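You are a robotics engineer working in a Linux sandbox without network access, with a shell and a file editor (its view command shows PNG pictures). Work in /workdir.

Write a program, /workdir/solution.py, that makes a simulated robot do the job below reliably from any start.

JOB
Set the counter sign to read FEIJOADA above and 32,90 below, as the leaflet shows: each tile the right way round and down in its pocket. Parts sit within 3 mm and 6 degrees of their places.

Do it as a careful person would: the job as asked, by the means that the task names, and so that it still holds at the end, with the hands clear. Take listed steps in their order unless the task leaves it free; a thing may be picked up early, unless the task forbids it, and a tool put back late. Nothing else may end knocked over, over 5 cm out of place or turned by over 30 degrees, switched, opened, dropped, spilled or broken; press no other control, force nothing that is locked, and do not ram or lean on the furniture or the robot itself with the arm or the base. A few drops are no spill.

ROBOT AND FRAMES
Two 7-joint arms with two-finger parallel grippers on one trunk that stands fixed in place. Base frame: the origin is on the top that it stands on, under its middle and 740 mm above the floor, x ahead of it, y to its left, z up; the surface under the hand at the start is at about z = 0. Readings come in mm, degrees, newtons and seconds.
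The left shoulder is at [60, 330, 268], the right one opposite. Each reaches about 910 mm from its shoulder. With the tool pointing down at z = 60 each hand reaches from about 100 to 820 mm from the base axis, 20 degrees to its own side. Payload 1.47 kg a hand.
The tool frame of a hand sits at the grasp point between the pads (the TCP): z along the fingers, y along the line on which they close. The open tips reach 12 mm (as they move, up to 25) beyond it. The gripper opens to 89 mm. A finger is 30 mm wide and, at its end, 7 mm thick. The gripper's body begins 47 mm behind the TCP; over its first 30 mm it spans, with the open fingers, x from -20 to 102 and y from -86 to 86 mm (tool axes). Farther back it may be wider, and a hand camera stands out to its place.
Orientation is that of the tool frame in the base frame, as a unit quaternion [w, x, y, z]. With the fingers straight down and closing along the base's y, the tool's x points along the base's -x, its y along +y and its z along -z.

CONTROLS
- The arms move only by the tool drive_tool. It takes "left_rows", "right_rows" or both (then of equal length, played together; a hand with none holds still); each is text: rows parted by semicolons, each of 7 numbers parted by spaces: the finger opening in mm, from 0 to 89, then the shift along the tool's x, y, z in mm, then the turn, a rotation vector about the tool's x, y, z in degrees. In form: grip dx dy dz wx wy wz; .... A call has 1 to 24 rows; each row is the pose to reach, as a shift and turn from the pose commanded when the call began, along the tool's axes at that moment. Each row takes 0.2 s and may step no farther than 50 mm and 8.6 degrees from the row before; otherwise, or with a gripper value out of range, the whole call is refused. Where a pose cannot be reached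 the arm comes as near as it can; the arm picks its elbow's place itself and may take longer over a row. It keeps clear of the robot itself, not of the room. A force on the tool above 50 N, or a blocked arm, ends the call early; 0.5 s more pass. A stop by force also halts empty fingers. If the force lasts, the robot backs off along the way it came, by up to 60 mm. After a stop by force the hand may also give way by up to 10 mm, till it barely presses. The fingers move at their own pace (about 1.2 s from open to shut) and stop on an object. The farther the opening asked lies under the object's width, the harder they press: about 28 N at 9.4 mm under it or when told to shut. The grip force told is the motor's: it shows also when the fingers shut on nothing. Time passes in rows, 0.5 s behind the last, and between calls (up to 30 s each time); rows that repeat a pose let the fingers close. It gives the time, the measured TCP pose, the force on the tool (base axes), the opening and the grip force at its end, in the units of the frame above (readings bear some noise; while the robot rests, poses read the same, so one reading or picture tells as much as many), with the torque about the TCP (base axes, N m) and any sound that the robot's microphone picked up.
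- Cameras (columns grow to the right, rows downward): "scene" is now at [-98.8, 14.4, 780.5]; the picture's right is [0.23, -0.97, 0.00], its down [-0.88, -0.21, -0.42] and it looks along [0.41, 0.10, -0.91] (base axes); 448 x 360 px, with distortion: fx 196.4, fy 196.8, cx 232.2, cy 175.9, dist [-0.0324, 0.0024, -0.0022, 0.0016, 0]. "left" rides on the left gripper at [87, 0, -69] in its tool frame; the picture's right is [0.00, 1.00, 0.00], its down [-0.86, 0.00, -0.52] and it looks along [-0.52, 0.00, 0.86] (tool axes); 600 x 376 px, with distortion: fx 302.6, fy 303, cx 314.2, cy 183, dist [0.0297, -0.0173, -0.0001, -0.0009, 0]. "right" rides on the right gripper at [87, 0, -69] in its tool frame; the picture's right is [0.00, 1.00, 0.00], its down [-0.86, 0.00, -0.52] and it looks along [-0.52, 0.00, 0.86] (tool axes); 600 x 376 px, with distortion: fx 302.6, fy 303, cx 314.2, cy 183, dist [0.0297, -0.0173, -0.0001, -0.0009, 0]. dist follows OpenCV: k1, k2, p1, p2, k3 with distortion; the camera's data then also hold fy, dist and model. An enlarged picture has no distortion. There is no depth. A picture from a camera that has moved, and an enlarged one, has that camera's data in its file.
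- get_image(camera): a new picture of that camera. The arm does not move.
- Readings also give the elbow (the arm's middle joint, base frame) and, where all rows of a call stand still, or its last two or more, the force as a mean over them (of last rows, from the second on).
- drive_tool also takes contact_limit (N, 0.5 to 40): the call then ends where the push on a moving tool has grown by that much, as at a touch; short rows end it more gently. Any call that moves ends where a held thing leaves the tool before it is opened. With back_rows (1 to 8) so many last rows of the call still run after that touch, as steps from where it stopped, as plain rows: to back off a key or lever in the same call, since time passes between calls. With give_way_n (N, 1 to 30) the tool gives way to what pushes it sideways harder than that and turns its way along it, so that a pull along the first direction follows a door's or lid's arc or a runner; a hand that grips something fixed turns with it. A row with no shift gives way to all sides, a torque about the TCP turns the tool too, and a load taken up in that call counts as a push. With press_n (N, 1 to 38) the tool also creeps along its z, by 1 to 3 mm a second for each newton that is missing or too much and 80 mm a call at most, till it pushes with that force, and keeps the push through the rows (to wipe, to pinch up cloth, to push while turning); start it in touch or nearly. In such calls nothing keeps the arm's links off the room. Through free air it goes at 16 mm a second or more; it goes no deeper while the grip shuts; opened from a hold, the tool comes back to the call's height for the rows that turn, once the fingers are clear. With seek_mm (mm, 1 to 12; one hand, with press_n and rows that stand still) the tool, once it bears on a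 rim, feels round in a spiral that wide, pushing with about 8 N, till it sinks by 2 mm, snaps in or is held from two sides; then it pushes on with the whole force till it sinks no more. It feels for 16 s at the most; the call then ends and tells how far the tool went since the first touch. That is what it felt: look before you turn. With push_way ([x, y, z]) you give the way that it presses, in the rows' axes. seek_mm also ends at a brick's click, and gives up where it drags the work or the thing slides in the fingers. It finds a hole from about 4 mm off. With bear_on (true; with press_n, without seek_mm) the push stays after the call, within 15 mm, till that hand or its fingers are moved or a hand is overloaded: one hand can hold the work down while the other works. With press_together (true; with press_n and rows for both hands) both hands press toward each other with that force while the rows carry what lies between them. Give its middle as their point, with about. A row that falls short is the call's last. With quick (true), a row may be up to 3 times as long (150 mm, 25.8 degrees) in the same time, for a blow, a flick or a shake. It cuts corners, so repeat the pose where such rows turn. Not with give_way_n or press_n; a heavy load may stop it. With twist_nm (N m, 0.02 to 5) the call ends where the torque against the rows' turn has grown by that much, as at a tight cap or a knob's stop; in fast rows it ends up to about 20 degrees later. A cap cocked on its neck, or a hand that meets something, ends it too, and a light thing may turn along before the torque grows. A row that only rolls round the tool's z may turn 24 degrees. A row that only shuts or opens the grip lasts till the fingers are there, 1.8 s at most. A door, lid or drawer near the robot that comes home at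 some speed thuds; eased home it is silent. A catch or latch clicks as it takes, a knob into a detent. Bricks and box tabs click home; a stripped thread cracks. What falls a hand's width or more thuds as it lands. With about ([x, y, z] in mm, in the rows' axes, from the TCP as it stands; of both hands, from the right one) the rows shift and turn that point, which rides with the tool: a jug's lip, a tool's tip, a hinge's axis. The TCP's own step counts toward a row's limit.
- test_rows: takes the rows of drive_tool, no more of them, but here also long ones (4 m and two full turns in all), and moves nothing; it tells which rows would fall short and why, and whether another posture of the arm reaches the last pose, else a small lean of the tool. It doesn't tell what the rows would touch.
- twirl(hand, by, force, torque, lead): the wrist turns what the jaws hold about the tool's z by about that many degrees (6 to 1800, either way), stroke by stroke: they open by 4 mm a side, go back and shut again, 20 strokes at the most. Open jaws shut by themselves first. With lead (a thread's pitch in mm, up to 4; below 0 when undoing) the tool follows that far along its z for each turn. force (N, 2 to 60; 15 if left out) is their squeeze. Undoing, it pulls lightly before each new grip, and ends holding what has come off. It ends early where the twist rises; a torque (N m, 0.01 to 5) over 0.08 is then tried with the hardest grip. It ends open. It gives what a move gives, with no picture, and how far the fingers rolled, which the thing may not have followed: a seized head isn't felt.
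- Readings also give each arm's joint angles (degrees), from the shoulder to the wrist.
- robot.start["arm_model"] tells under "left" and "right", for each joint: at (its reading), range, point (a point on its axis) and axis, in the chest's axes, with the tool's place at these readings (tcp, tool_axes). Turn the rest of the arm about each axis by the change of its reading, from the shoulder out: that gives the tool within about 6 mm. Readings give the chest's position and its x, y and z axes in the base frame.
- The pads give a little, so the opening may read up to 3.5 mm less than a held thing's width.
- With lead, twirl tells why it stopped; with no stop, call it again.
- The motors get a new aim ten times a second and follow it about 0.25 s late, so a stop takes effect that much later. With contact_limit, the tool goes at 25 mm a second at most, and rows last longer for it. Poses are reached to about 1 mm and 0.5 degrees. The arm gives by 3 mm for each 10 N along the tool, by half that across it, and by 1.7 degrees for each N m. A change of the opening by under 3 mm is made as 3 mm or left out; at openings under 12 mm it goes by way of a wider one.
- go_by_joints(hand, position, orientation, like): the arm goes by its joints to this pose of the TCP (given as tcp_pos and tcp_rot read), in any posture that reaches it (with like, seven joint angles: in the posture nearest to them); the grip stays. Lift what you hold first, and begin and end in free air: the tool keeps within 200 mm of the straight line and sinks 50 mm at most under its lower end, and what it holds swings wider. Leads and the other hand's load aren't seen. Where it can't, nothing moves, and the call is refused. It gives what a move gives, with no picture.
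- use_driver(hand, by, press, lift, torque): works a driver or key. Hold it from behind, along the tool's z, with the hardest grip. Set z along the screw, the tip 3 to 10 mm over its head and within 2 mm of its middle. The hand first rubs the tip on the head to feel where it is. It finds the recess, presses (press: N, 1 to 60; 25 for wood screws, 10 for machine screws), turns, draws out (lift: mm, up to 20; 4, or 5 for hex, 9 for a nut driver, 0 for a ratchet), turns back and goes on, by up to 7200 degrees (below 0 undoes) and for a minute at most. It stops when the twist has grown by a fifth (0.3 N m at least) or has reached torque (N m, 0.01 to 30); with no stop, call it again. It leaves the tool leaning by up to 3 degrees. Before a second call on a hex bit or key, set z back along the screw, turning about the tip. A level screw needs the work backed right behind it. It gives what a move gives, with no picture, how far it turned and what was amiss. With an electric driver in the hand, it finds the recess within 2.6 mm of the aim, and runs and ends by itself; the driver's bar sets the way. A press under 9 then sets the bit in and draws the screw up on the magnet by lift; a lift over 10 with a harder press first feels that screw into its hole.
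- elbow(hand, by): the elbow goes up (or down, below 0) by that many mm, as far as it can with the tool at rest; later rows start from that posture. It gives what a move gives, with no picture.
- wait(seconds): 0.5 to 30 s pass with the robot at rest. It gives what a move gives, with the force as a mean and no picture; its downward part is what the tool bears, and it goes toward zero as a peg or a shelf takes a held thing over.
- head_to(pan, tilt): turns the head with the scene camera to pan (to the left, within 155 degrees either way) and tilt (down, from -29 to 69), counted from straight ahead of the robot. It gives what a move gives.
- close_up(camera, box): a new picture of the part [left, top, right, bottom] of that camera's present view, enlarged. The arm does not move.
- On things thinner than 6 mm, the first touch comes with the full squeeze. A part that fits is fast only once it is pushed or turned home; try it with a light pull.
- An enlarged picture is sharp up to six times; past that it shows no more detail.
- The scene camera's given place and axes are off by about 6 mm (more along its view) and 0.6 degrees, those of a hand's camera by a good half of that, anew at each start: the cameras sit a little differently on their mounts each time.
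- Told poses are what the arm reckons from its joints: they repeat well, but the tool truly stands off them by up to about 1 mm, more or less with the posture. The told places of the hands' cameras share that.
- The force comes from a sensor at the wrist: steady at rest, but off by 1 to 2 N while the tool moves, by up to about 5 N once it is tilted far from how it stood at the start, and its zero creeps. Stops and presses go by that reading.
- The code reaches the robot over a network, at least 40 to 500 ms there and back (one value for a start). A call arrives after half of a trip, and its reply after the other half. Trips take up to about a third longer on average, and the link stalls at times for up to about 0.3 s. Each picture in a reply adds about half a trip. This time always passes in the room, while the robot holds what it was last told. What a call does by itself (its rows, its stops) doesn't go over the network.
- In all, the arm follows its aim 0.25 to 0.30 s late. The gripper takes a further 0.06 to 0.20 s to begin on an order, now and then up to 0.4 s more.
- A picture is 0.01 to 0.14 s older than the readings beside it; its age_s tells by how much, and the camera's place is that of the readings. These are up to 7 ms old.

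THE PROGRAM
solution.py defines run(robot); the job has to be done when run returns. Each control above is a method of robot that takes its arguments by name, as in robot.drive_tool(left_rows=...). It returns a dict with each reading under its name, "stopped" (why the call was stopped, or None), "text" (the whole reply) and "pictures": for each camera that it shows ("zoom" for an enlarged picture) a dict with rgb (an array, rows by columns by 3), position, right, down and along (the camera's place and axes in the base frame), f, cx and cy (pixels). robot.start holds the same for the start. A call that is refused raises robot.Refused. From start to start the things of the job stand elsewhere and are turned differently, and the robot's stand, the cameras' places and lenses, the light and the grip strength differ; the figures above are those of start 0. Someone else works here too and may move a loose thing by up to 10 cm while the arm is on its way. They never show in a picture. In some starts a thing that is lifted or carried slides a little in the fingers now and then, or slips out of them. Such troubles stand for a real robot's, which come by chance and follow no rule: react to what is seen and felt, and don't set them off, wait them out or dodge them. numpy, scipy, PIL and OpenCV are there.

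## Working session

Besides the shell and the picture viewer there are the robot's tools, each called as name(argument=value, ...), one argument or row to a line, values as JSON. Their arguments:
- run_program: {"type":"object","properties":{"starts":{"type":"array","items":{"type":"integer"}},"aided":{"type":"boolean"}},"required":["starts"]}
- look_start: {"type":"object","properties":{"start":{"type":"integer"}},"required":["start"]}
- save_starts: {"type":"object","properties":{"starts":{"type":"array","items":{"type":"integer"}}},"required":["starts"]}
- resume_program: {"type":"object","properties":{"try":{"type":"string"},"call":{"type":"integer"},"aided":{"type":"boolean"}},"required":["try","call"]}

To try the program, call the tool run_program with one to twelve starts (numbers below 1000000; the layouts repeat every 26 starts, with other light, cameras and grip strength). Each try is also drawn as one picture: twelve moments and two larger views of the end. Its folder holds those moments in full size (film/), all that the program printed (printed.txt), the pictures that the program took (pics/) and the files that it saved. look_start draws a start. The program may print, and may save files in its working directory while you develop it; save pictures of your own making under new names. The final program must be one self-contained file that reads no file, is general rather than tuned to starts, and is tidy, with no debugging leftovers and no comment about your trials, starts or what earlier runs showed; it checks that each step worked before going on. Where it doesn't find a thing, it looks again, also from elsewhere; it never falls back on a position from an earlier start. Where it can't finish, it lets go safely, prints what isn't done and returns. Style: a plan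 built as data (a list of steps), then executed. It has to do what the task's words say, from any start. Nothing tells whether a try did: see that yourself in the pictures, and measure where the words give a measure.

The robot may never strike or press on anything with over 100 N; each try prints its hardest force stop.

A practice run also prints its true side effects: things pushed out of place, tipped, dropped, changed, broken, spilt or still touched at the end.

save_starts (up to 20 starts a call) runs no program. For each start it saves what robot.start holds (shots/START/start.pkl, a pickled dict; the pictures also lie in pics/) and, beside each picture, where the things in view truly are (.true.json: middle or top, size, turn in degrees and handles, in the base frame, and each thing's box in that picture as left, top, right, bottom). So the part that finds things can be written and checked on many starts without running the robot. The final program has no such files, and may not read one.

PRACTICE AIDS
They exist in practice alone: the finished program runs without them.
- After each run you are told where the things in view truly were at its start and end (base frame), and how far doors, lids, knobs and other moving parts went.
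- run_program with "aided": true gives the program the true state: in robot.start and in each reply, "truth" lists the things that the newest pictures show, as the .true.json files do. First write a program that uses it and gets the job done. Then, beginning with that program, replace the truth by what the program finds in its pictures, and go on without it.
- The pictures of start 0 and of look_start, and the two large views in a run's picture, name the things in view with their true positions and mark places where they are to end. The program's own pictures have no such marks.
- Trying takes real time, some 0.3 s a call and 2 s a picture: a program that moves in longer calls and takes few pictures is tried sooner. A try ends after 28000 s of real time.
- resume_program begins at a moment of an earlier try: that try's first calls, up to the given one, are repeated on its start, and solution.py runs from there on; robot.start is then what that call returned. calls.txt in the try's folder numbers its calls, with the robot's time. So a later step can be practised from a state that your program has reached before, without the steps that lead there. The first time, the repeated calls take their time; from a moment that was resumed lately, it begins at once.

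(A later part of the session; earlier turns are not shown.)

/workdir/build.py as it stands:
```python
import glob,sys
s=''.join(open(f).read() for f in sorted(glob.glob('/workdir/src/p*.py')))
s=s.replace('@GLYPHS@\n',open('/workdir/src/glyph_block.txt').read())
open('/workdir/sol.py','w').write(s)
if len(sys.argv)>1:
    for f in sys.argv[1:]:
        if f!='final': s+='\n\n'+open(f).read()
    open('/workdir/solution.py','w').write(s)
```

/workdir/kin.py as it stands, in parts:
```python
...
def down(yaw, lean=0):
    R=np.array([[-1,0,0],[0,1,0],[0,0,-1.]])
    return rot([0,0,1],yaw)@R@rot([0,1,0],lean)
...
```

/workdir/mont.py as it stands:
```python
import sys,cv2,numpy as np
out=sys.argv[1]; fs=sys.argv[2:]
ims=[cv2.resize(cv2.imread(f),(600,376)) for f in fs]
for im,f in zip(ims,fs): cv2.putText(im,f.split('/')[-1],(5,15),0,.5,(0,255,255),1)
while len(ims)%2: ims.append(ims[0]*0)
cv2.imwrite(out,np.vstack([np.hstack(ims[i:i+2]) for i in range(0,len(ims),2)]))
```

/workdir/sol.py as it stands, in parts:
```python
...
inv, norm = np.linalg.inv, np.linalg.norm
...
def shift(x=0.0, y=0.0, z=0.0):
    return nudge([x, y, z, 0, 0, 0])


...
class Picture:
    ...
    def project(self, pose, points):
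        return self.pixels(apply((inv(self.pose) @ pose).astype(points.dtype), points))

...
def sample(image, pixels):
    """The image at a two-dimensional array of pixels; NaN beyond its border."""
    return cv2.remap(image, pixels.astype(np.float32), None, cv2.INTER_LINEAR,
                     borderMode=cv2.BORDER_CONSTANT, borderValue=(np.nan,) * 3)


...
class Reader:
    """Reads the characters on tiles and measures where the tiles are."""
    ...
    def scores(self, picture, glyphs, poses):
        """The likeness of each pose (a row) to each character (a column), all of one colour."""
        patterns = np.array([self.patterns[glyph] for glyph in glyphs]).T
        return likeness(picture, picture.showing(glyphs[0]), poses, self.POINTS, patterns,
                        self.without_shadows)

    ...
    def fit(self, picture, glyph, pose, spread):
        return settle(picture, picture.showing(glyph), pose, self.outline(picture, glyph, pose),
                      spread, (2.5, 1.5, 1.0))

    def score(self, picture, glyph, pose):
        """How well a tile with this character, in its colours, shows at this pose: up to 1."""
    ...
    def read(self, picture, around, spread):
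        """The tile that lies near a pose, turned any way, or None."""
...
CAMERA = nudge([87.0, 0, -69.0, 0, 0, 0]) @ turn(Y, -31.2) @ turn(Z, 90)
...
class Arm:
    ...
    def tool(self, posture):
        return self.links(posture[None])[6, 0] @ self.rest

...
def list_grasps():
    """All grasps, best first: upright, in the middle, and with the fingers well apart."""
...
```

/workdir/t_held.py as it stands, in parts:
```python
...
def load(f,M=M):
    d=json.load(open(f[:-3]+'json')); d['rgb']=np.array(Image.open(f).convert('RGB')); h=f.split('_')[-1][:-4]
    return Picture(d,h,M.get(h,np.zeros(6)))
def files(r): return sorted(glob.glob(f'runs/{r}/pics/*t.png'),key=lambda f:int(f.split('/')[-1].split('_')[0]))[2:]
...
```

```bash
cd /workdir && cut -c1-170 runs/015_start2/printed.txt | head -230
```

```text
calibrated right [306.71  99.88 -89.96] [ 1.54  1.19  3.57  0.11 -0.26 -0.06] [240, 240, 231]
   saw []
   saw [('J', 311.0, 352.0, 18.0), ('O', 362.0, -139.0, 18.0), ('R', 421.0, 351.0, 18.0)]
   saw []
calibrated left [306.61  99.63 -89.85] [-1.57  0.74 -1.6   0.34  0.02  0.02] [238, 240, 237]
   saw []
   saw [('9', 266.0, -199.0, 18.0), ('2', 334.0, -209.0, 18.0)]
   saw []
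   search F [240. 443.  18.] 726
   saw [('A', 158.0, 426.0, 18.0), ('3', 176.0, 348.0, 18.0), ('P', 250.0, 510.0, 18.0), ('5', 336.0, 429.0, 18.0)]
   search F [  60. -157.   18.] 627
   saw [('A', 106.0, -245.0, 18.0), ('E', 120.0, -137.0, 18.0), ('D', 257.0, -284.0, 18.0)]
   search F [ 420. -277.   18.] 554
   saw [('F', 454.0, -297.0, 18.0)]
  take F right [ 454. -297.   18.] cost 0.0 42.0 [  5.  -3.   0. 142.   0.  41.  37.]
   saw []
   in None [ 0.2 -0.1 -0.   0.1 -0.   0.2]
  insert [ 74.  29.  -3.  92. -16.  55. -10.]
   held F [ 0.88  0.61  0.36 -0.01  0.05  0.03] [0.95 0.95] [ 1.45  0.63 -0.19  0.   -0.38  0.04] -1.0
   sign [-0.46  0.13  0.27  0.01 -0.04 -0.13] 104
   above [-1.000e-02 -1.700e-01  1.138e+01]
   down True [0.19 0.53 3.95] [-0.4, -0.6, 0.8]
   down False [-0.31  0.19 -0.41] [-0.3, -1.8, 0.4]
   seated F [ 0.7 -0.  -2.   0.2  0.2  0.1] 0.99
  take E left [ 120. -137.   18.] cost 0.0 42.0 [  83.   10.   -0.  126.   -0.   44. -106.]
   saw []
   in None [-0.1  0.3  0.4  0.1 -0.  -0.3]
  insert [ 33. -47.   1. 172. -11.  43. -50.]
   held E [0.85 0.   0.3  0.01 0.05 0.07] [0.88 0.88] [ 0.8  -0.    0.24  0.    0.09  0.07] 1.0
   sign [ 0.81  0.24 -0.1   0.01 -0.    0.15] 78
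   above [-0.2   0.04 10.98]
   down True [-0.3   0.02  4.36] [0.3, 0.8, -0.2]
   down True [-0.1  -0.22 -0.03] [0.4, 0.8, 0.0]
   seated E [-0.   0.1 -0.9  0.  -0.3  0.1] 0.98
   search I [570. 383.  18.] 427
   saw [('I', 494.0, 454.0, 18.0)]
  take I left [494. 454.  18.] cost 0.0 42.0 [ -16.    7.   -0.  131.   -0.   43. -155.]
   saw []
   in None [-0.1  0.   0.3 -0.   0.1 -0. ]
  insert [ 39. -39.   1. 167. -13.  41. -40.]
   held I [-0.16 -0.18  0.58 -0.05 -0.32  0.05] [0.87 0.86] [ 2.02 -0.11 -1.6  -0.04 -3.85  0.05] -1.0
   sign [-0.23  0.29  0.11  0.01 -0.01  0.05] 92
   above [ 0.06 -0.32 10.93]
   down True [-0.03  0.08  0.06] [-2.2, 0.2, 0.7]
   seated I [ 0.2  0.2 -1.2  0.6  2.3  0.3] 0.99
  take J left [311. 350.  18.] cost 0.0 42.0 [ -5. -34.  -0. 169.  -0.  45. -88.]
   saw []
   in None [ 0.  -0.   0.4 -0.1  0.1 -0.1]
  insert [ 44. -31.   2. 162. -15.  39. -33.]
   held J [-0.74  0.08  0.24  0.1  -0.13  0.06] [0.91 0.91] [-1.08  0.07 -0.09  0.09  0.09  0.08] 1.0
   sign [ 0.24 -0.85 -0.09  0.03 -0.04  0.01] 106
   above [-0.09 -0.17 11.33]
   down True [-0.09  0.61  4.59] [0.2, 0.4, 0.1]
   down True [-0.19 -0.06 -0.2 ] [0.1, 0.4, 0.1]
   seated J [-0.5  0.1 -1.1  0.9  0.6 -0.1] 0.99
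  take O left [ 361. -138.   18.] cost 0.0 42.0 [ 57.  24.  -0. 106.  -0.  50. 141.]
   saw []
   in None [ 0.3  0.3  0.1 -0.1  0.3 -0.2]
  insert [ 49. -24.   2. 157. -17.  39. -26.]
   held O [-0.17  0.1  -0.3   0.07  0.04  0.03] [0.91 0.92] [-0.82  0.08 -0.96  0.06  0.67  0.03] 1.0
   sign [-0.27  0.05 -0.37  0.04 -0.07  0.02] 119
   above [-0.32  0.09 10.92]
   down True [-0.12  0.07  4.3 ] [0.5, 0.9, -0.3]
   down False [-0.32 -0.5  -0.11] [0.2, 2.6, 0.4]
   seated O [-0.1 -0.4 -1.5 -0.2 -0.5  0.3] 0.99
  take A left [ 106. -245.   18.] cost 18.75 42.0 [ 91.  19.  -3. 118. -12.  30.  37.]
   move: go_by_joints was refused: it found no way there; nothing moved [ 48.  -24.1   3.1 157.  -16.2  38.4 -27.2] [ 91.  19.  -3. 118. -12.  30.  37.]
   move: go_by_joints was refused: it found no way there; nothing moved [ 76.8  14.9  -0.7 111.3  -6.2  39.7  20.8] [ 91.  19.  -3. 118. -12.  30.  37.]
   move: go_by_joints was refused: it found no way there; nothing moved [67.2 17.4 -1.8 96.1 -1.2 51.7  6.4] [ 91.  19.  -3. 118. -12.  30.  37.]
   move: go_by_joints was refused: it found no way there; nothing moved [ 63.   -3.6  -2.8 110.9  -0.3  57.7   0.6] [ 91.  19.  -3. 118. -12.  30.  37.]
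   move: go_by_joints was refused: it found no way there; nothing moved [ 62.5  -3.6  -2.1 101.1  -0.3  67.5   0.6] [ 91.  19.  -3. 118. -12.  30.  37.]
   move: go_by_joints was refused: it found no way there; nothing moved [ 63.9 -10.    0.9 105.    0.2  85.    0.2] [ 91.  19.  -3. 118. -12.  30.  37.]
A: the left arm found no clear way
  take A left [ 106. -245.   18.] cost 48.75 42.0 [  91.   19.   -3.  118.  -12.   30. -143.]
   move: go_by_joints was refused: it found no way there; nothing moved [  83.1    8.5    5.9  116.2  -11.9   42.7 -143.2] [  91.   19.   -3.  118.  -12.   30. -143.]
   move: go_by_joints was refused: it found no way there; nothing moved [  87.5   13.1    0.3  115.   -11.1   39.1 -144.3] [  91.   19.   -3.  118.  -12.   30. -143.]
   move: go_by_joints was refused: it found no way there; nothing moved [  87.6    8.5    1.2  116.3  -10.9   42.4 -144. ] [  91.   19.   -3.  118.  -12.   30. -143.]
   move: go_by_joints was refused: it found no way there; nothing moved [  87.6    8.6    1.2  116.2  -10.8   42.5 -144. ] [  91.   19.   -3.  118.  -12.   30. -143.]
   move: go_by_joints was refused: it found no way there; nothing moved [  87.6    8.5    1.2  116.2  -10.8   42.5 -144. ] [  91.   19.   -3.  118.  -12.   30. -143.]
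   move: go_by_joints was refused: it found no way there; nothing moved [  87.6    8.6    1.2  116.2  -10.8   42.5 -144. ] [  91.   19.   -3.  118.  -12.   30. -143.]
A: the left arm found no clear way
  take A left [ 106. -245.   18.] cost 46.75 42.0 [ 91.  18.  -3. 119. -12.  30.  38.]
A: the arm can't go in this way: left hand would fall short: row 1, 2, 3, 4, 5 (row 1: the arm would meet the robot's body; short by 9.0 mm and 0.0 degrees; no clear post
  take A left [ 106. -245.   18.] cost 76.75 42.0 [  91.   18.   -3.  119.  -12.   30. -142.]
A: the arm can't go in this way: left hand would fall short: row 1, 2, 3, 4, 5 (row 1: the arm would meet the robot's body; short by 9.0 mm and 0.0 degrees; no clear post
  take A left [ 106. -245.   18.] cost 73.0 42.0 [ 75.  15.  11. 128. -59.  18.  80.]
A: the arm can't go in this way: left hand would fall short: row 2, 3, 4, 5 (row 2: the arm would meet the robot's body; short by 7.0 mm and 0.0 degrees; no clear posture
  take A left [ 106. -245.   18.] cost 97.06666666666666 42.0 [  72.   16.   15.  126.  -53.   20. -106.]
A: the arm can't go in this way: left hand would fall short: row 1, 2, 3, 4, 5 (row 1: the arm would meet the robot's body; short by 9.0 mm and 0.0 degrees; no clear post
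  take A left [ 106. -245.   18.] cost 125.06666666666666 42.0 [  72.   15.   15.  128.  -54.   20. -106.]
A: the arm can't go in this way: left hand would fall short: row 1, 2, 3, 4, 5 (row 1: the arm would meet the robot's body; short by 6.0 mm and 0.0 degrees; no clear post
  take A right [ 106. -245.   18.] cost 125.06666666666666 42.0 [133. -54. -40. 171. -34.  89.   6.]
A: the arm can't go in this way: right hand would fall short: row 2, 3, 4, 5 (row 2: the arm would meet the robot's body; short by 10.0 mm and 0.0 degrees; no clear postu
  take A left [ 106. -245.   18.] cost 195.0 42.0 [ 74.  15.  13. 127. -58.  19.  78.]
A: the arm can't go in this way: left hand would fall short: row 1, 2, 3, 4, 5 (row 1: the arm would meet the robot's body; short by 7.0 mm and 0.0 degrees; no clear post
  take A left [ 106. -245.   18.] cost 48.75 32.0 [ 76.  24.   4. 108.  18.  44.  98.]
   move: go_by_joints was refused: it found no way there; nothing moved [ 73.5  15.4  13.3 127.  -58.3  19.   78.4] [ 76.  24.   4. 108.  18.  44.  98.]
   move: go_by_joints was refused: it found no way there; nothing moved [ 74.9  19.3   5.2 104.7  16.   52.  100.3] [ 76.  24.   4. 108.  18.  44.  98.]
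   move: go_by_joints was refused: it found no way there; nothing moved [ 73.5  16.6   4.8 103.8  15.7  56.   99.6] [ 76.  24.   4. 108.  18.  44.  98.]
   move: go_by_joints was refused: it found no way there; nothing moved [ 74.2  15.2   5.4  97.2  14.3  63.3 103.4] [ 76.  24.   4. 108.  18.  44.  98.]
   move: go_by_joints was refused: it found no way there; nothing moved [66.  24.7  3.  94.5 16.  59.7 90.6] [ 76.  24.   4. 108.  18.  44.  98.]
   move: go_by_joints was refused: it found no way there; nothing moved [65.7 21.9  3.  88.7 14.9 67.8 93. ] [ 76.  24.   4. 108.  18.  44.  98.]
A: the left arm found no clear way
  take A left [ 106. -245.   18.] cost 76.75 32.0 [ 75.  24.   4. 109.  18.  44.  97.]
A: the arm can't go in this way: left hand would fall short: row 2, 3, 4, 5 (row 2: the arm would meet the robot's body; short by 8.0 mm and 0.0 degrees; another posture 
  take A left [ 106. -245.   18.] cost 45.0 42.0 [ 77.  16.  10. 127. -59.  18.  80.]
A: the arm can't go in this way: left hand would fall short: row 1, 2, 3, 4, 5 (row 1: the arm would meet the robot's body; short by 7.0 mm and 0.0 degrees; no clear post
not done: set_tile [5]
  take D left [ 257. -284.   18.] cost 0.0 42.0 [  72.   41.   -0.   78.   -0.   61. -153.]
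   saw []
   in None [-0.2 -0.2  0.1  0.   0.  -0.2]
  insert [ 58. -10.   0. 144. -20.  40. -16.]
   held D [0.52 0.27 0.43 0.05 0.32 0.01] [0.89 0.9 ] [-0.02  0.25 -0.13  0.04  0.87  0.01] 1.0
   sign [ 0.03 -0.01 -0.13  0.04 -0.01 -0.05] 89
   above [ 0.09 -0.46 10.73]
   down True [0.39 0.65 4.84] [-0.1, 0.9, 0.7]
   down True [0.29 0.53 4.77] [0.1, 1.0, 0.8]
   down True [0.29 0.5  4.67] [0.2, 0.9, 0.8]
   down True [0.49 0.41 5.11] [0.2, 0.6, 0.7]
   down True [-0.41  0.39  5.01] [-0.6, 0.2, 0.9]
   down True [-0.   2.1  6. ] [-0.1, 0.0, 0.8]
   down True [-0.21 -0.62  0.11] [0.2, 0.6, 0.8]
   seated D [-0.5 -0.5 -1.1  0.1 -0.6 -0.1] 0.99
  take A left [ 106. -245.   18.] cost 78.75 32.0 [  58.   27.   12.  112.   56.   50. -123.]
A: the arm can't go in this way: left hand would fall short: row 2, 3, 4, 5 (row 2: the arm would meet the robot's body; short by 5.0 mm and 0.0 degrees; no clear posture
  take A left [ 106. -245.   18.] cost 70.75 42.0 [ 92.  18.  -4. 121. -12.  29.  38.]
A: the arm can't go in this way: left hand would fall short: row 3, 4, 5 (row 3: the arm would meet the robot's body; short by 17.0 mm and 0.0 degrees; no clear posture r
  take A left [ 106. -245.   18.] cost 100.75 32.0 [ 75.  24.   4. 109.  18.  44.  96.]
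   saw []
   in None [ 0.3  0.   0.5  0.2  0.1 -0.1]
  lay [130. -21.  18.] [ 73.   4.   0. 133.   8.  57.  23.]
   held A [-0.08  0.31  0.65  0.02  0.03  0.05] [0.95 0.75] [ 0.16 -8.33 -4.7  -5.84 -0.36  0.02] 0.0
   in None [ 0.2  0.1 -0.5 -0.2 -0.1 -0.1]
  take A left [158. 426.  18.] cost 48.75 42.0 [-81. -58.  40. 172.  30.  78. -24.]
   saw []
   in None [-0.4  0.1  0.5 -0.1 -0.2  0.1]
  insert [ 56. -12.   1. 151. -10.  20. 154.]
   held A [-0.79 -0.04  0.33 -0.07 -0.28  0.07] [0.91 0.91] [ 0.31 -0.09 -0.36 -0.07 -0.84  0.09] -0.97
   sign [-0.59 -0.73 -0.12  0.    0.    0.  ] 48
   above [ 0.24 -0.35 11.  ]
   down True [0.35 0.24 0.07] [-0.3, 0.3, 0.5]
   seated A [ 0.6  0.1 -0.8 -0.2 -1.   0.3] 0.99
  take 3 left [176. 348.  18.] cost 45.0 32.0 [-37. -35.  40. 165.  14.  75. 156.]
3: the arm can't go in this way: left hand would fall short: row 4, 5 (row 4: the arm would meet the robot's body; short by 16.0 mm and 0.0 degrees; no clear posture reac
  take 3 right [176. 348.  18.] cost 76.75 32.0 [72. 55.  4. 54. 12. 73. 78.]
   move: go_by_joints was refused: it found no way there; nothing moved [ 3.000e+01 -1.010e+01  1.000e-01  1.051e+02 -1.000e-01  8.500e+01
  7.870e+01] [72. 55.  4. 54. 12. 73. 78.]
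   move: go_by_joints was refused: it found no way there; nothing moved [29.5 -7.6  0.4 92.5  0.  95.  78.6] [72. 55.  4. 54. 12. 73. 78.]
   move: go_by_joints was refused: it found no way there; nothing moved [ 29.2  -2.5   0.7  76.3   0.  106.2  78.5] [72. 55.  4. 54. 12. 73. 78.]
   move: go_by_joints was refused: it found no way there; nothing moved [ 29.1   7.7   1.   51.5  -0.2 120.8  78.6] [72. 55.  4. 54. 12. 73. 78.]
   saw []
   in None [ 0.7 -0.2 -0.5 -0.1  0.1 -0.2]
  lay [130. 100.  18.] [ 82.  17.  -0. 114.  -2.  63.  -7.]
   held 3 [ 0.41 -0.7   0.7   0.11  0.19 -0.  ] [0.95 0.96] [ 0.44 -5.47 -1.84 -0.43  0.25  0.01] 0.0
   in None [-0.   0.4 -1.   0.1  0.2 -0.2]
  take 3 right [130. 100.  18.] cost 0.0 42.0 [ 81.   4.   0. 134.  -0.  42. -99.]
   saw []
   in None [ 0.  -0.7  0.7  0.2  0.  -0.2]
  insert [ 77.  10.  -3. 123. -20.  45.  -1.]
   held 3 [ 0.25  0.53  0.54  0.06 -0.15 -0.05] [0.97 0.97] [ 0.31  0.53  0.48  0.06 -0.34 -0.05] -1.0
   sign [ 0.17  0.56  0.2   0.    0.01 -0.12] 47
   above [ 0.24 -0.14 10.76]
   down True [0.04 0.35 4.1 ] [0.0, -1.1, 0.2]
   down True [0.04 0.04 4.08] [-0.2, -1.0, 0.3]
   down True [0.54 0.01 3.58] [-0.3, -1.3, -0.7]
   down True [0.04 0.72 4.32] [0.0, -1.0, 0.4]
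   down True [-0.06  0.55  4.46] [-0.4, -0.7, 0.5]
   down True [0.14 0.57 4.15] [-0.1, -0.8, 0.1]
   down True [-2.26  0.65  5.58] [-0.3, 0.1, 0.3]
   down False [ 0.45  0.23 -0.62] [0.1, -0.3, 0.2]
   seated 3 [ 0.5  0.  -1.7  0.2  0.3 -0.2] 1.0
  take 2 right [ 334. -208.   18.] cost 0.0 42.0 [  24.  -22.    0.  161.   -0.   41. -165.]
   saw []
   in None [ 0.3  0.   0.7  0.2  0.1 -0.1]
  insert [ 75.   4.  -2. 131. -21.  43.  -1.]
   held 2 [ 1.11  0.36  0.05  0.05  0.17 -0.06] [0.98 0.98] [ 1.63  0.33 -0.47  0.03 -0.22 -0.06] -1.0
   sign [-0.12  0.11  0.52  0.01 -0.01 -0.16] 29
   above [-0.31  0.05 10.84]
   down True [0.39 0.27 3.94] [-0.1, -1.2, 0.7]
   down True [0.59 0.03 3.8 ] [-0.4, -1.4, 0.5]
   down True [0.59 0.12 3.78] [-0.2, -1.4, 0.6]
   down True [ 1.19 -0.52  2.92] [-0.2, -0.6, -0.5]
   down False [0.79 0.18 0.14] [-0.1, -0.5, -0.4]
   seated 2 [ 1.1 -0.4 -2.9 -0.3  1.   0.3] 1.0
  take 9 right [ 266. -198.   18.] cost 0.0 42.0 [ 33. -36.   0. 170.  -0.  46. -70.]
   saw []
   in None [ 0.2  0.2  0.6  0.  -0.   0.1]
  insert [ 71.  -6.  -0. 142. -22.  41.  -3.]
   held 9 [ 0.77  0.5   0.38  0.   -0.14 -0.01] [0.95 0.95] [ 1.73  0.47 -0.57 -0.   -1.2   0.01] -1.0
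   sign [-0.13 -0.17  0.12 -0.    0.    0.22] 44
   above [-0.05  0.56 11.06]
   down True [0.34 0.02 3.24] [0.2, -0.4, -0.2]
   down False [-0.06 -0.27  0.21] [1.6, -1.7, 0.4]
   seated 9 [ 0.5 -0.1 -1.8  0.1 -0.3 -0.4] 0.97
the right arm found no clear way
   search 0 [  0. 173.  18.] 331
   saw []
   search 0 [  0. 383.  18.] 307
   search 0 [-60.  -7.  18.] 302
   search 0 [300. 653.  18.] 299
   saw [('0', 247.0, 581.0, 18.0)]
  take 0 left [247. 581.  18.] cost 0.0 42.0 [-53. -19.  -0. 158.  -0.  41.   2.]
   saw []
   in None [-0.1  0.   0.6  0.  -0.3 -0.1]
  insert [ 66. -14.   2. 151. -21.  40.  -6.]
   held 0 [-0.06 -0.06  0.12  0.04  0.07  0.03] [0. 0.] [-0.09 -0.06  0.09  0.04  0.14  0.03] 1.0
0: the tile does not lie well in the fingers
  lay [ 330. -180.   18.] [ 62.  28.  -0. 100.   0.  52.  62.]
   held 0 [-0.39 -0.24 -0.3   0.    0.05 -0.  ] [0.98 0.98] [-0.39 -0.24 -0.31  0.    0.06 -0.  ] 1.0
   in None [-0.2  0.5 -0.  -0.1 -0.2  0.1]
  take 0 left [ 330. -180.   18.] cost 0.0 42.0 [  62.   28.   -0.  100.   -0.   52. -118.]
   saw []
   in None [ 0.1 -0.5  0.7  0.   0.  -0. ]
  insert [ 66. -14.   2. 151. -21.  40.  -6.]
   held 0 [-0.4  -0.18 -0.17 -0.04 -0.16  0.03] [0. 0.] [ 0.87 -0.16 -1.48 -0.05 -1.48  0.04] -1.0
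0: the tile does not lie well in the fingers
  lay [ 330. -180.   18.] [  62.   28.   -0.  100.   -0.   52. -118.]
   held 0 [ 0.37 -0.21  0.01 -0.01 -0.36  0.01] [0.96 0.96] [ 0.49 -0.21 -0.12 -0.01 -0.63  0.01] -1.0
   in None [-0.1 -0.3  0.   0.2  0.1 -0.1]
  take 0 left [ 330. -180.   18.] cost 18.75 42.0 [  55.   35.    2.   87.   12.   66. -129.]
   saw []
   in None [ 0.  -0.3  0.1  0.1 -0.1  0.2]
  insert [ 66. -25.  -5. 165. -22.  21. -12.]
   held 0 [ 0.06 -0.22 -0.91  0.02 -0.09 -0.02] [0.98 0.98] [ 0.3  -0.22 -1.35  0.02 -0.72 -0.02] -0.97
   sign [ 0.58  0.21 -0.18 -0.01  0.   -0.17] 37
   above [ 0.32 -0.58 11.16]
   down False [-0.48  0.68 -0.77] [-0.4, 0.0, 0.1]
   seated 0 [-0.1  0.7 -2.2  0.5  1.   0.2] 0.99
   locate [303.50874634 100.50313487 -90.55392751] 0.8856006266450287
   sign [ 0.81  3.41  0.   -0.   -0.    0.45] 16
```

```bash
cd /workdir && python3 build.py && cat > t_col.py <<'E'
from t_held import *
rd=Reader(); G=[g for g in list_grasps() if g.seats and g.cost==0]
out=[]
for r in sys.argv[1:]:
  for f in files(r)[6:]:
    p=load(f,{}); tool=p.told@inv(CAMERA)
    for names in ('FEIJOAD','3290'):
        sc=rd.scores(p,names,np.array([tool@g.load@shift(x,y) for g in G for x in (-4,-2,0,2,4) for y in (-4,-2,0,2,4)])); i,j=np.unravel_index(sc.argmax(),sc.shape)
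        if sc.max()>.8:
            g=names[j]; pose=[tool@g.load@shift(x,y) for g in G for x in (-4,-2,0,2,4) for y in (-4,-2,0,2,4)][i]; q=rd.fit(p,g,pose,(3,1,3,.3,1,.3))
            colours = sample(p.rgb, p.project(q, rd.POINTS[None]))[0]
            red, green, blue = colours[rd.patterns[g] > -0.1].T
            s=rd.score(p,g,q)
            if s<.5 or g.isdigit(): print(f,g,round(sc.max(),2),round(s,2),np.median(red).round(),np.median(green).round(),np.median(blue).round(),(green > 1.2 * red + 5).mean().round(2))
E
python3 t_col.py 015_start2 015_start5
```

```text
runs/015_start2/pics/387_right.png 3 0.93 0.97 88.0 68.0 24.0 0.0
runs/015_start2/pics/420_right.png 2 0.88 0.98 97.0 74.0 26.0 0.0
runs/015_start2/pics/446_right.png 9 0.86 0.95 96.0 73.0 31.0 0.0
runs/015_start2/pics/479_left.png 0 0.87 0.0 156.0 128.0 76.0 0.0
runs/015_start2/pics/484_left.png 0 0.89 0.98 111.0 86.0 29.0 0.0
runs/015_start2/pics/500_left.png 0 0.92 0.0 150.0 124.0 73.0 0.0
runs/015_start2/pics/504_left.png 0 0.88 0.95 121.0 91.0 15.0 0.0
runs/015_start2/pics/521_left.png 0 0.81 0.81 139.0 107.0 37.0 0.0
runs/015_start5/pics/1005_right.png 0 0.95 0.96 105.0 82.0 32.0 0.0
runs/015_start5/pics/1030_right.png 0 0.95 0.96 105.0 82.0 33.0 0.0
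```

```bash
cd /workdir && python3 mont.py view/c1.png runs/015_start2/pics/479_left.png runs/015_start2/pics/484_left.png runs/015_start2/pics/521_left.png runs/015_start2/pics/420_right.png; grep -n "\[0\. 0\.\]" -B2 -A2 runs/015_start5/printed.txt | cut -c1-160 | head -40
```

```text
192-   in None [ 0.1 -0.1  0.7 -0.1 -0.2 -0. ]
193-  insert [  64.   22.   14.  117.  -46.   15. -156.]
194:   held 2 [-0.43 -0.25  0.56 -0.02  0.01 -0.04] [0. 0.] [-0.44 -0.25  0.55 -0.03  0.01 -0.04] 0.88
195-2: the tile does not lie well in the fingers
196-  lay [210.  21.  18.] [ 52.   9.   1. 128.  24.  63.  37.]
--
201-   in None [-0.3  0.4  0.3  0.   0.1  0.1]
202-  insert [  56.   27.   29.  106.  -41.   39. -162.]
203:   held 2 [-0.74 -0.25  0.44  0.01  0.22 -0.01] [0. 0.] [-0.52 -0.23  0.55  0.01  0.21 -0.01] 0.97
204-2: the tile does not lie well in the fingers
205-  lay [210.  21.  18.] [ 57.   2.   1. 135.  16.  52.  46.]
--
210-   in None [-0.2 -0.2 -0.4  0.1 -0.   0.1]
211-  insert [  65.   21.   13.  118.  -47.   15. -155.]
212:   held 2 [-0.63 -0.29  0.27  0.    0.28  0.01] [0. 0.] [-0.43 -0.28  0.34  0.01  0.34  0.01] 0.88
213-2: the tile does not lie well in the fingers
214-  lay [210.  21.  18.] [ 51.   9.   1. 127.  24.  64.  37.]
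--
219-   in None [-0.2 -0.2  0.3 -0.2 -0.1 -0.1]
220-  insert [  64.   22.   14.  117.  -46.   15. -156.]
221:   held 2 [-0.22 -0.13  0.05 -0.05 -0.09 -0.07] [0. 0.] [ 0.02 -0.12  0.12 -0.04 -0.21 -0.07] 0.88
222-2: the tile does not lie well in the fingers
223-  lay [210.  21.  18.] [ 52.   9.   1. 128.  24.  63.  37.]
--
464-   in None [ 0.6 -0.   0.3 -0.2 -0.1  0.1]
465-  insert [  56.   27.   29.  106.  -41.   39. -162.]
466:   held 2 [-1.38 -0.38  0.34  0.04 -0.02  0.02] [0. 0.] [-0.88 -0.34  0.58  0.04 -0.24  0.03] 0.97
467-2: the tile does not lie well in the fingers
468-  lay [210.  21.  18.] [ 57.   2.   1. 135.  16.  52.  46.]
--
473-   in None [-0.3  0.5  0.1 -0.1  0.1  0.1]
474-  insert [  65.   20.   13.  120.  -47.   14. -156.]
475:   held 2 [-1.47 -0.09  0.62  0.02 -0.03  0.  ] [0. 0.] [-2.58 -0.16  0.36 -0.01  0.52 -0.02] 0.88
476-2: the tile does not lie well in the fingers
477-  lay [210.  21.  18.] [ 50.  10.   1. 126.  24.  64.  36.]
--
482-   in None [ 0.1  0.1  0.1  0.2 -0.1  0. ]
483-  insert [  64.   21.   13.  119.  -46.   15. -156.]
484:   held 2 [-0.5  -0.44  0.22 -0.06  0.07 -0.03] [0. 0.] [-0.26 -0.42  0.29 -0.05  0.02 -0.03] 0.88
485-2: the tile does not lie well in the fingers
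```

View /workdir/view/c1.png

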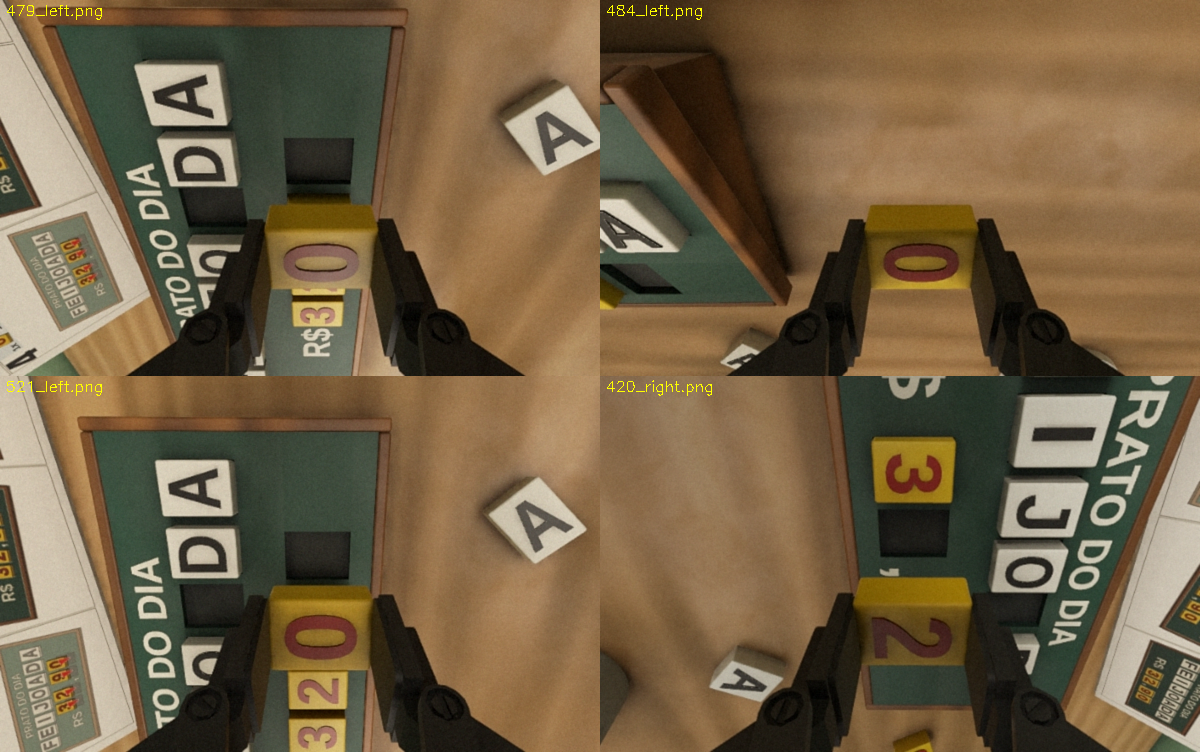

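```bash
cd /workdir && cat t_vis.py; python3 - <<'E'
import re,glob,numpy as np
np.set_printoptions(precision=2,suppress=True,linewidth=200)
for f in sorted(glob.glob('runs/01[45]_*/printed.txt')):
    t=open(f).read()
    for m in re.finditer(r'held (\w) \[[^\]]*\] \[[^\]]*\] \[[^\]]*\] (\S+)\n +sign.*\n +above \[([^\]]*)\]\n((?: +down.*\n)+) +seated \w \[([^\]]*)\]',t):
        D=[(np.array(a.split(),float),np.array(b.split(','),float)) for a,b in re.findall(r'down \w+ \[([^\]]*)\] \[([^\]]*)\]',m.group(4))]
        end=D[-1][0]
        print(f[5:15],m.group(1),m.group(2),'end',end[:2],' | '.join(f'{(p-end)[0]:.1f},{(p-end)[1]:.1f} z{p[2]:.1f}' for p,_ in D[:-1][:7]))
E
```

```text
from sol import *
import pickle,time,sys
L=pickle.load(open('layouts.pkl','rb')); rd=Reader()
for s in map(int,sys.argv[1:]):
    l=L[s]; S=pickle.load(open(l['dir']+'/shots.pkl','rb')); t0=time.time()
    pics=[Picture(p,p['cam'],np.zeros(6)) for p in S if p['tag'] in ('front','outer','scenez')]
    sc=[Picture(p,p['cam'],np.zeros(6)) for p in S if p['tag']=='scene'][0]
    sg,a=find_sign(sc); lf,b=find_leaflet(sc,sg); e=sg-l['sign']
    t1=time.time(); seen=set(); bad=[]; worst=0;wy=0; mins=1
    for p in pics:
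        for t in rd.tiles(p,shift(320,0,18),(440,900),lambda s:True):
            d=[np.hypot(t.place[0]-u[1],t.place[1]-u[2]) for u in l['tiles']]; k=int(np.argmin(d)); u=l['tiles'][k]
            m=180 if t.glyph in 'IO0' else 360
            dy=(np.degrees(np.arctan2(t.pose[1,0],t.pose[0,0]))-u[3]+m/2)%m-m/2
            if d[k]>25 or u[0]!=t.glyph or abs(dy)>6: bad.append((p.data['tag'],t.glyph,u[0],t.place[:2].round().tolist(),round(dy),round(float(rd.score(p,t.glyph,t.pose)),2)))
            else: seen.add(k); worst=max(worst,d[k]); wy=max(wy,abs(dy)); mins=min(mins,rd.score(p,t.glyph,t.pose))
    print(s,'sign',e.round(1),round(a,2),'leaf',(lf-l['leaflet']-e*[1,1,0]).round(),round(b,2),'miss',[u[:3] for k,u in enumerate(l['tiles']) if k not in seen],'bad',bad,f'{worst:.0f}mm {wy:.1f}deg {mins:.2f} t {t1-t0:.1f} {time.time()-t1:.1f}',flush=True)
015_start0 F 1.0 end [0.03 0.5 ] 
015_start0 E -0.97 end [-0.19  0.13] 0.1,0.2 z4.2
015_start0 I 1.0 end [0.11 0.67] 
015_start0 J -1.0 end [ 0.07 -0.17] 0.2,0.7 z4.5 | 0.4,0.5 z4.0
015_start0 O 1.0 end [-0.2  -0.38] 
015_start0 A 1.0 end [0.17 0.55] 
015_start0 D -1.0 end [ 0.13 -0.77] 0.0,0.8 z4.1
015_start0 A 1.0 end [0.29 0.13] 
015_start0 3 1.0 end [-0.69  0.44] 
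015_start0 2 -0.97 end [1.12 0.05] -1.3,0.2 z3.9 | -1.2,-0.1 z3.9 | -1.3,-0.0 z4.0 | -1.8,-0.7 z4.3 | -0.8,-0.5 z3.7 | -0.9,-0.5 z3.8 | -3.3,-0.2 z4.5
015_start0 9 1.0 end [-1.01  0.39] 1.0,0.1 z4.8 | 1.1,0.1 z4.8 | 0.9,-0.1 z4.7 | 2.9,0.2 z5.7
015_start0 0 -1.0 end [-0.53  0.23] 0.3,0.5 z4.3 | 0.2,0.3 z4.2 | 0.3,0.3 z4.3 | 1.3,0.8 z5.3 | 0.3,-0.1 z3.7
015_start1 F -1.0 end [0.1  0.08] 
015_start1 E -0.97 end [ 0.27 -0.39] 
015_start1 I -1.0 end [0.02 0.09] 
015_start1 J 1.0 end [-0.32  0.26] 
015_start1 A 1.0 end [-0.04  0.33] 
015_start1 D 1.0 end [-0.35  0.61] 0.2,-0.2 z3.8
015_start1 A 1.0 end [-0.12  0.32] 
015_start1 3 -0.87 end [-0.22  0.35] 
015_start1 2 -0.97 end [0.11 0.5 ] 0.5,-0.1 z2.2
015_start1 9 -0.97 end [0.16 0.15] 
015_start1 0 1.0 end [-1.14  0.22] 0.7,0.3 z4.2 | 0.9,0.5 z4.5 | 0.7,0.2 z4.1 | 3.0,-0.1 z5.6
015_start1 O 1.0 end [0.34 0.13] 
015_start2 F -1.0 end [-0.31  0.19] 0.5,0.3 z4.0
015_start2 E 1.0 end [-0.1  -0.22] -0.2,0.2 z4.4
015_start2 I -1.0 end [-0.03  0.08] 
015_start2 J 1.0 end [-0.19 -0.06] 0.1,0.7 z4.6
015_start2 O 1.0 end [-0.32 -0.5 ] 0.2,0.6 z4.3
015_start2 D 1.0 end [-0.21 -0.62] 0.6,1.3 z4.8 | 0.5,1.1 z4.8 | 0.5,1.1 z4.7 | 0.7,1.0 z5.1 | -0.2,1.0 z5.0 | 0.2,2.7 z6.0
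015_start2 A -0.97 end [0.35 0.24] 
015_start2 3 -1.0 end [0.45 0.23] -0.4,0.1 z4.1 | -0.4,-0.2 z4.1 | 0.1,-0.2 z3.6 | -0.4,0.5 z4.3 | -0.5,0.3 z4.5 | -0.3,0.3 z4.2 | -2.7,0.4 z5.6
015_start2 2 -1.0 end [0.79 0.18] -0.4,0.1 z3.9 | -0.2,-0.1 z3.8 | -0.2,-0.1 z3.8 | 0.4,-0.7 z2.9
015_start2 9 -1.0 end [-0.06 -0.27] 0.4,0.3 z3.2
015_start2 0 -0.97 end [-0.48  0.68] 
015_start2 A 0.97 end [-0.24 -0.33] 
015_start5 F 0.97 end [-0.75  0.34] 
015_start5 E 0.97 end [-0.18  0.31] 
015_start5 I -0.87 end [-0.13  0.52] 
015_start5 J -0.87 end [0.6  0.61] 
015_start5 O -0.97 end [ 0.43 -0.32] -0.1,0.5 z3.5 | -0.3,0.2 z3.1
015_start5 A -0.97 end [-0.03  0.52] 
015_start5 D -1.0 end [ 1.46 -0.05] -1.4,-0.5 z4.6 | -1.3,-0.5 z4.6 | -1.2,-0.4 z4.5 | -0.9,-0.2 z4.0
015_start5 A 1.0 end [-0.27 -0.18] 
015_start5 9 -0.87 end [0.18 0.18] -1.1,-0.1 z4.4
015_start5 0 -1.0 end [0.9 0.4] -0.7,-0.7 z4.5 | -0.7,-0.8 z4.6 | -0.5,-1.1 z4.4 | -0.4,-0.8 z3.9 | -0.4,-0.9 z3.9 | -0.3,-0.8 z3.9 | -2.3,-1.0 z5.5
```

```bash
cd /workdir && tail -75 runs/015_start1/printed.txt | cut -c1-200; ls runs/015_start1 runs/015_start1/film; tail -50 runs/015_start1/calls.txt | cut -c1-150
```

```text
   saw []
   search 0 [300.         369.94789135  80.        ] 428
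   saw []
   search 0 [ 30.         -50.05210865  18.        ] 419
   search 0 [  0.         399.94789135  18.        ] 413
   saw []
   search 0 [330.         759.94789135  18.        ] 405
   saw [('0', 298.0, 784.0, 18.0)]
  take 0 left [298. 784.  18.] cost 0.0 42.0 [-62.  17.  -0. 117.  -0.  46. -47.]
   saw []
   in None [-0.4 -0.1  0.5  0.1 -0.1  0.2]
  insert [ 53. -51.   1. 176. -15.  47. -26.]
   held 0 [ 0.09 -0.    0.25 -0.03 -0.04 -0.03] [0.98 0.98] [ 0.1  -0.01  0.26 -0.03 -0.07 -0.03] 1.0
   sign [ 0.43 -0.41 -0.13 -0.   -0.    0.05] 26
   above [-0.13 -0.27 10.85]
   down True [-0.44  0.54  4.21] [1.1, 1.3, 0.4]
   down True [-0.24  0.71  4.48] [1.3, 1.2, 0.8]
   down True [-0.44  0.42  4.14] [1.0, 1.4, 0.9]
   down True [1.86 0.08 5.58] [1.0, 0.8, 0.3]
   down False [-1.14  0.22 -0.46] [1.0, 0.5, 0.1]
   seated 0 [-1.3  0.2 -1.6  0.2  0.2 -0.7] 1.0
   locate [302.43184358 251.36116592 -90.60011899] 0.8901795712671714
   sign [ 1.1   3.57 -0.13 -0.    0.    0.26] 20
   seated F [-0.7 -0.7 -0.2 -0.1 -1.9 -0.1] 0.99
   seated E [-0.5 -0.9 -0.5 -0.5 -1.7  0.5] 0.99
   seated I [ 0.4 -0.3 -0.3  0.4 -1.   0.7] 0.92
   seated J [ 0.5  0.3 -0.4  0.5  3.6 -0.2] 0.99
   seated A [ 0.1  0.8 -0.2 -1.  -0.1  0.3] 0.91
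   seated D [ 0.5  1.1 -0.4 -1.1  2.8  0.3] 0.99
   seated A [ 0.5  1.4 -0.3  0.3  1.7  0.7] 0.98
   seated 3 [ 0.3 -0.6 -0.2  3.3 -0.  -0.4] 1.0
   seated 2 [-0.1 -0.5 -0.3  4.9 -0.8  0.4] 1.0
   seated 9 [ 0.1  0.2 -0.2  3.   2.2  1.6] 0.98
   seated 0 [ 0.4  0.9 -0.2  2.7  2.6  1.5] 1.0
   locate [301.90233673 250.16974113 -89.84447296] 0.8157087204551781
   sign [ 0.  0.  0. -0. -0. -0.] 12
   seated 2 [-0.  0.  0. -0. -0. -0.] 0.05
   locate [301.90233673 248.16974113 -89.84447296] 0.8035152742526392
   sign [-1.94 -0.   -0.01 -0.   -0.   -0.01] 12
   seated 2 [ 0.  0. -0.  0.  0.  0.] 0.06
not done: inspect []
  take O left [396.  53.  18.] cost 0.0 42.0 [ 40.   4.   0. 134.   0.  42.  -5.]
   saw []
   in None [-0.3  0.4  0.3 -0.  -0.1 -0.3]
  insert [ 27. -54.   0. 175.  -9.  46. 123.]
   held O [ 0.04 -0.09 -0.23  0.02  0.06  0.01] [0.93 0.93] [-0.63 -0.08 -0.89  0.03  0.69  0.01] 1.0
   sign [-2.31  1.36 -0.23  0.   -0.   -0.64] 18
   above [ 0.27 -0.7  11.02]
   down True [-0.44  0.38  5.44] [1.1, 0.6, 1.5]
   down True [0.75 0.98 5.29] [0.6, 0.5, 0.6]
   down True [-0.55  1.65  5.52] [1.0, 0.1, 1.3]
   down True [-0.05  1.63  5.42] [1.4, 0.8, 0.4]
   down True [-0.13 -0.49  5.26] [1.0, 0.1, 1.3]
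   down True [1.14 2.34 5.75] [0.5, 0.2, 0.6]
   down True [-2.13 -1.23  5.66] [1.2, 0.4, 1.0]
   down True [1.06 0.42 5.13] [1.2, 0.3, 0.1]
   down True [-1.15  1.13  5.55] [1.2, 0.3, 0.8]
O: the tile did not go down into its pocket
  insert [ 26. -55.   0. 175.  -9.  46. 122.]
   held O [-0.09 -0.07  0.1   0.01  0.05  0.01] [0.93 0.93] [-0.53 -0.06 -0.33  0.01  0.47  0.  ] 1.0
   sign [ 3.49  0.28  0.19  0.   -0.   -0.39] 20
   above [ 0.07 -0.63 10.97]
   down False [ 0.34  0.13 -0.11] [1.3, 0.2, 0.1]
   seated O [ 0.5 -0.  -1.8 -0.4 -0.3 -0.6] 0.99
   search 2 [270.         250.11287922  80.        ] 933
   saw []
   search 2 [390.         250.11287922  80.        ] 765
   saw [('2', 249.0, 250.0, 40.0)]
the 2 is out of reach
not done: set_tile [9]
   locate [300.46388318 250.16184387 -90.85312405] 0.880156202570015
   sign [ 0. -0. -0. -0. -0.  0.] 0
   seated O [ 0.2  3.2 -0.6  2.2  1.2  2. ] 0.99
not done: inspect []
END [0, 1, 2, 3, 4, 5, 6, 7, 8, 10, 11] 1345.6
runs/015_start1:
calls.txt
film
film.png
pics
printed.txt
solution.py

runs/015_start1/film:
00_0s.png
01_52s.png
02_89s.png
03_151s.png
04_212s.png
05_329s.png
06_454s.png
07_660s.png
08_771s.png
09_949s.png
10_1109s.png
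11_1346s.png
827 1256.6 s drive_tool
828 1258.6 s drive_tool
829 1260.2 s drive_tool
830 1261.9 s drive_tool
831 1265.4 s go_by_joints
832 1265.6 s test_rows
833 1266.8 s wait
834 1267.0 s get_image
835 1270.9 s drive_tool
836 1271.8 s drive_tool
837 1273.5 s drive_tool
838 1274.5 s drive_tool
839 1276.2 s drive_tool
840 1277.1 s drive_tool
841 1278.8 s drive_tool
842 1279.8 s drive_tool
843 1281.4 s drive_tool
844 1282.5 s drive_tool
845 1284.1 s drive_tool
846 1285.0 s drive_tool
847 1286.8 s drive_tool
848 1287.8 s drive_tool
849 1289.4 s drive_tool
850 1290.3 s drive_tool
851 1292.0 s drive_tool
852 1293.0 s drive_tool
853 1294.8 s drive_tool
854 1296.5 s drive_tool
855 1297.5 s go_by_joints
856 1297.7 s test_rows
857 1298.9 s wait
858 1299.2 s get_image
859 1302.9 s drive_tool
860 1303.9 s drive_tool
861 1305.8 s drive_tool
862 1307.2 s drive_tool
863 1308.9 s drive_tool
864 1310.1 s wait
865 1310.4 s get_image
866 1316.9 s go_by_joints
867 1318.1 s wait
868 1318.3 s get_image
869 1326.1 s go_by_joints
870 1327.3 s wait
871 1327.5 s get_image
872 1336.4 s go_by_joints
873 1337.6 s wait
874 1337.8 s get_image
875 1342.8 s go_by_joints
876 1345.6 s go_by_joints
```

```bash
cd /workdir && ls runs/015_start1/pics/*.png | sed 's/.*\///' | sort -n | tail -12; sed -n '795,835p' runs/015_start1/calls.txt | tr '\n' ';'; python3 mont.py view/c1.png $(ls runs/015_start1/pics/*.png | sort -t/ -k4 -n | tail -10 | head -6)
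```

```text
871_left.png
884_left.png
887_left.png
891_left.png
894_left.png
899_left.png
907_left.png
931_left.png
939_left.png
942_left.png
945_left.png
948_left.png
795 1201.9 s go_by_joints;796 1203.4 s go_by_joints;797 1203.6 s test_rows;798 1204.8 s wait;799 1205.0 s get_image;800 1208.8 s drive_tool;801 1209.7 s drive_tool;802 1211.6 s drive_tool;803 1212.8 s drive_tool;804 1214.0 s drive_tool;805 1215.0 s drive_tool;806 1216.7 s drive_tool;807 1217.6 s drive_tool;808 1219.6 s drive_tool;809 1220.7 s drive_tool;810 1222.5 s drive_tool;811 1223.7 s wait;812 1223.9 s get_image;813 1227.6 s go_by_joints;814 1228.8 s wait;815 1229.0 s get_image;816 1236.8 s go_by_joints;817 1238.0 s wait;818 1238.2 s get_image;819 1245.1 s go_by_joints;820 1246.3 s wait;821 1246.6 s get_image;822 1250.8 s go_by_joints;823 1251.2 s test_rows;824 1252.4 s drive_tool;825 1253.6 s wait;826 1253.8 s get_image;827 1256.6 s drive_tool;828 1258.6 s drive_tool;829 1260.2 s drive_tool;830 1261.9 s drive_tool;831 1265.4 s go_by_joints;832 1265.6 s test_rows;833 1266.8 s wait;834 1267.0 s get_image;835 1270.9 s drive_tool;
```

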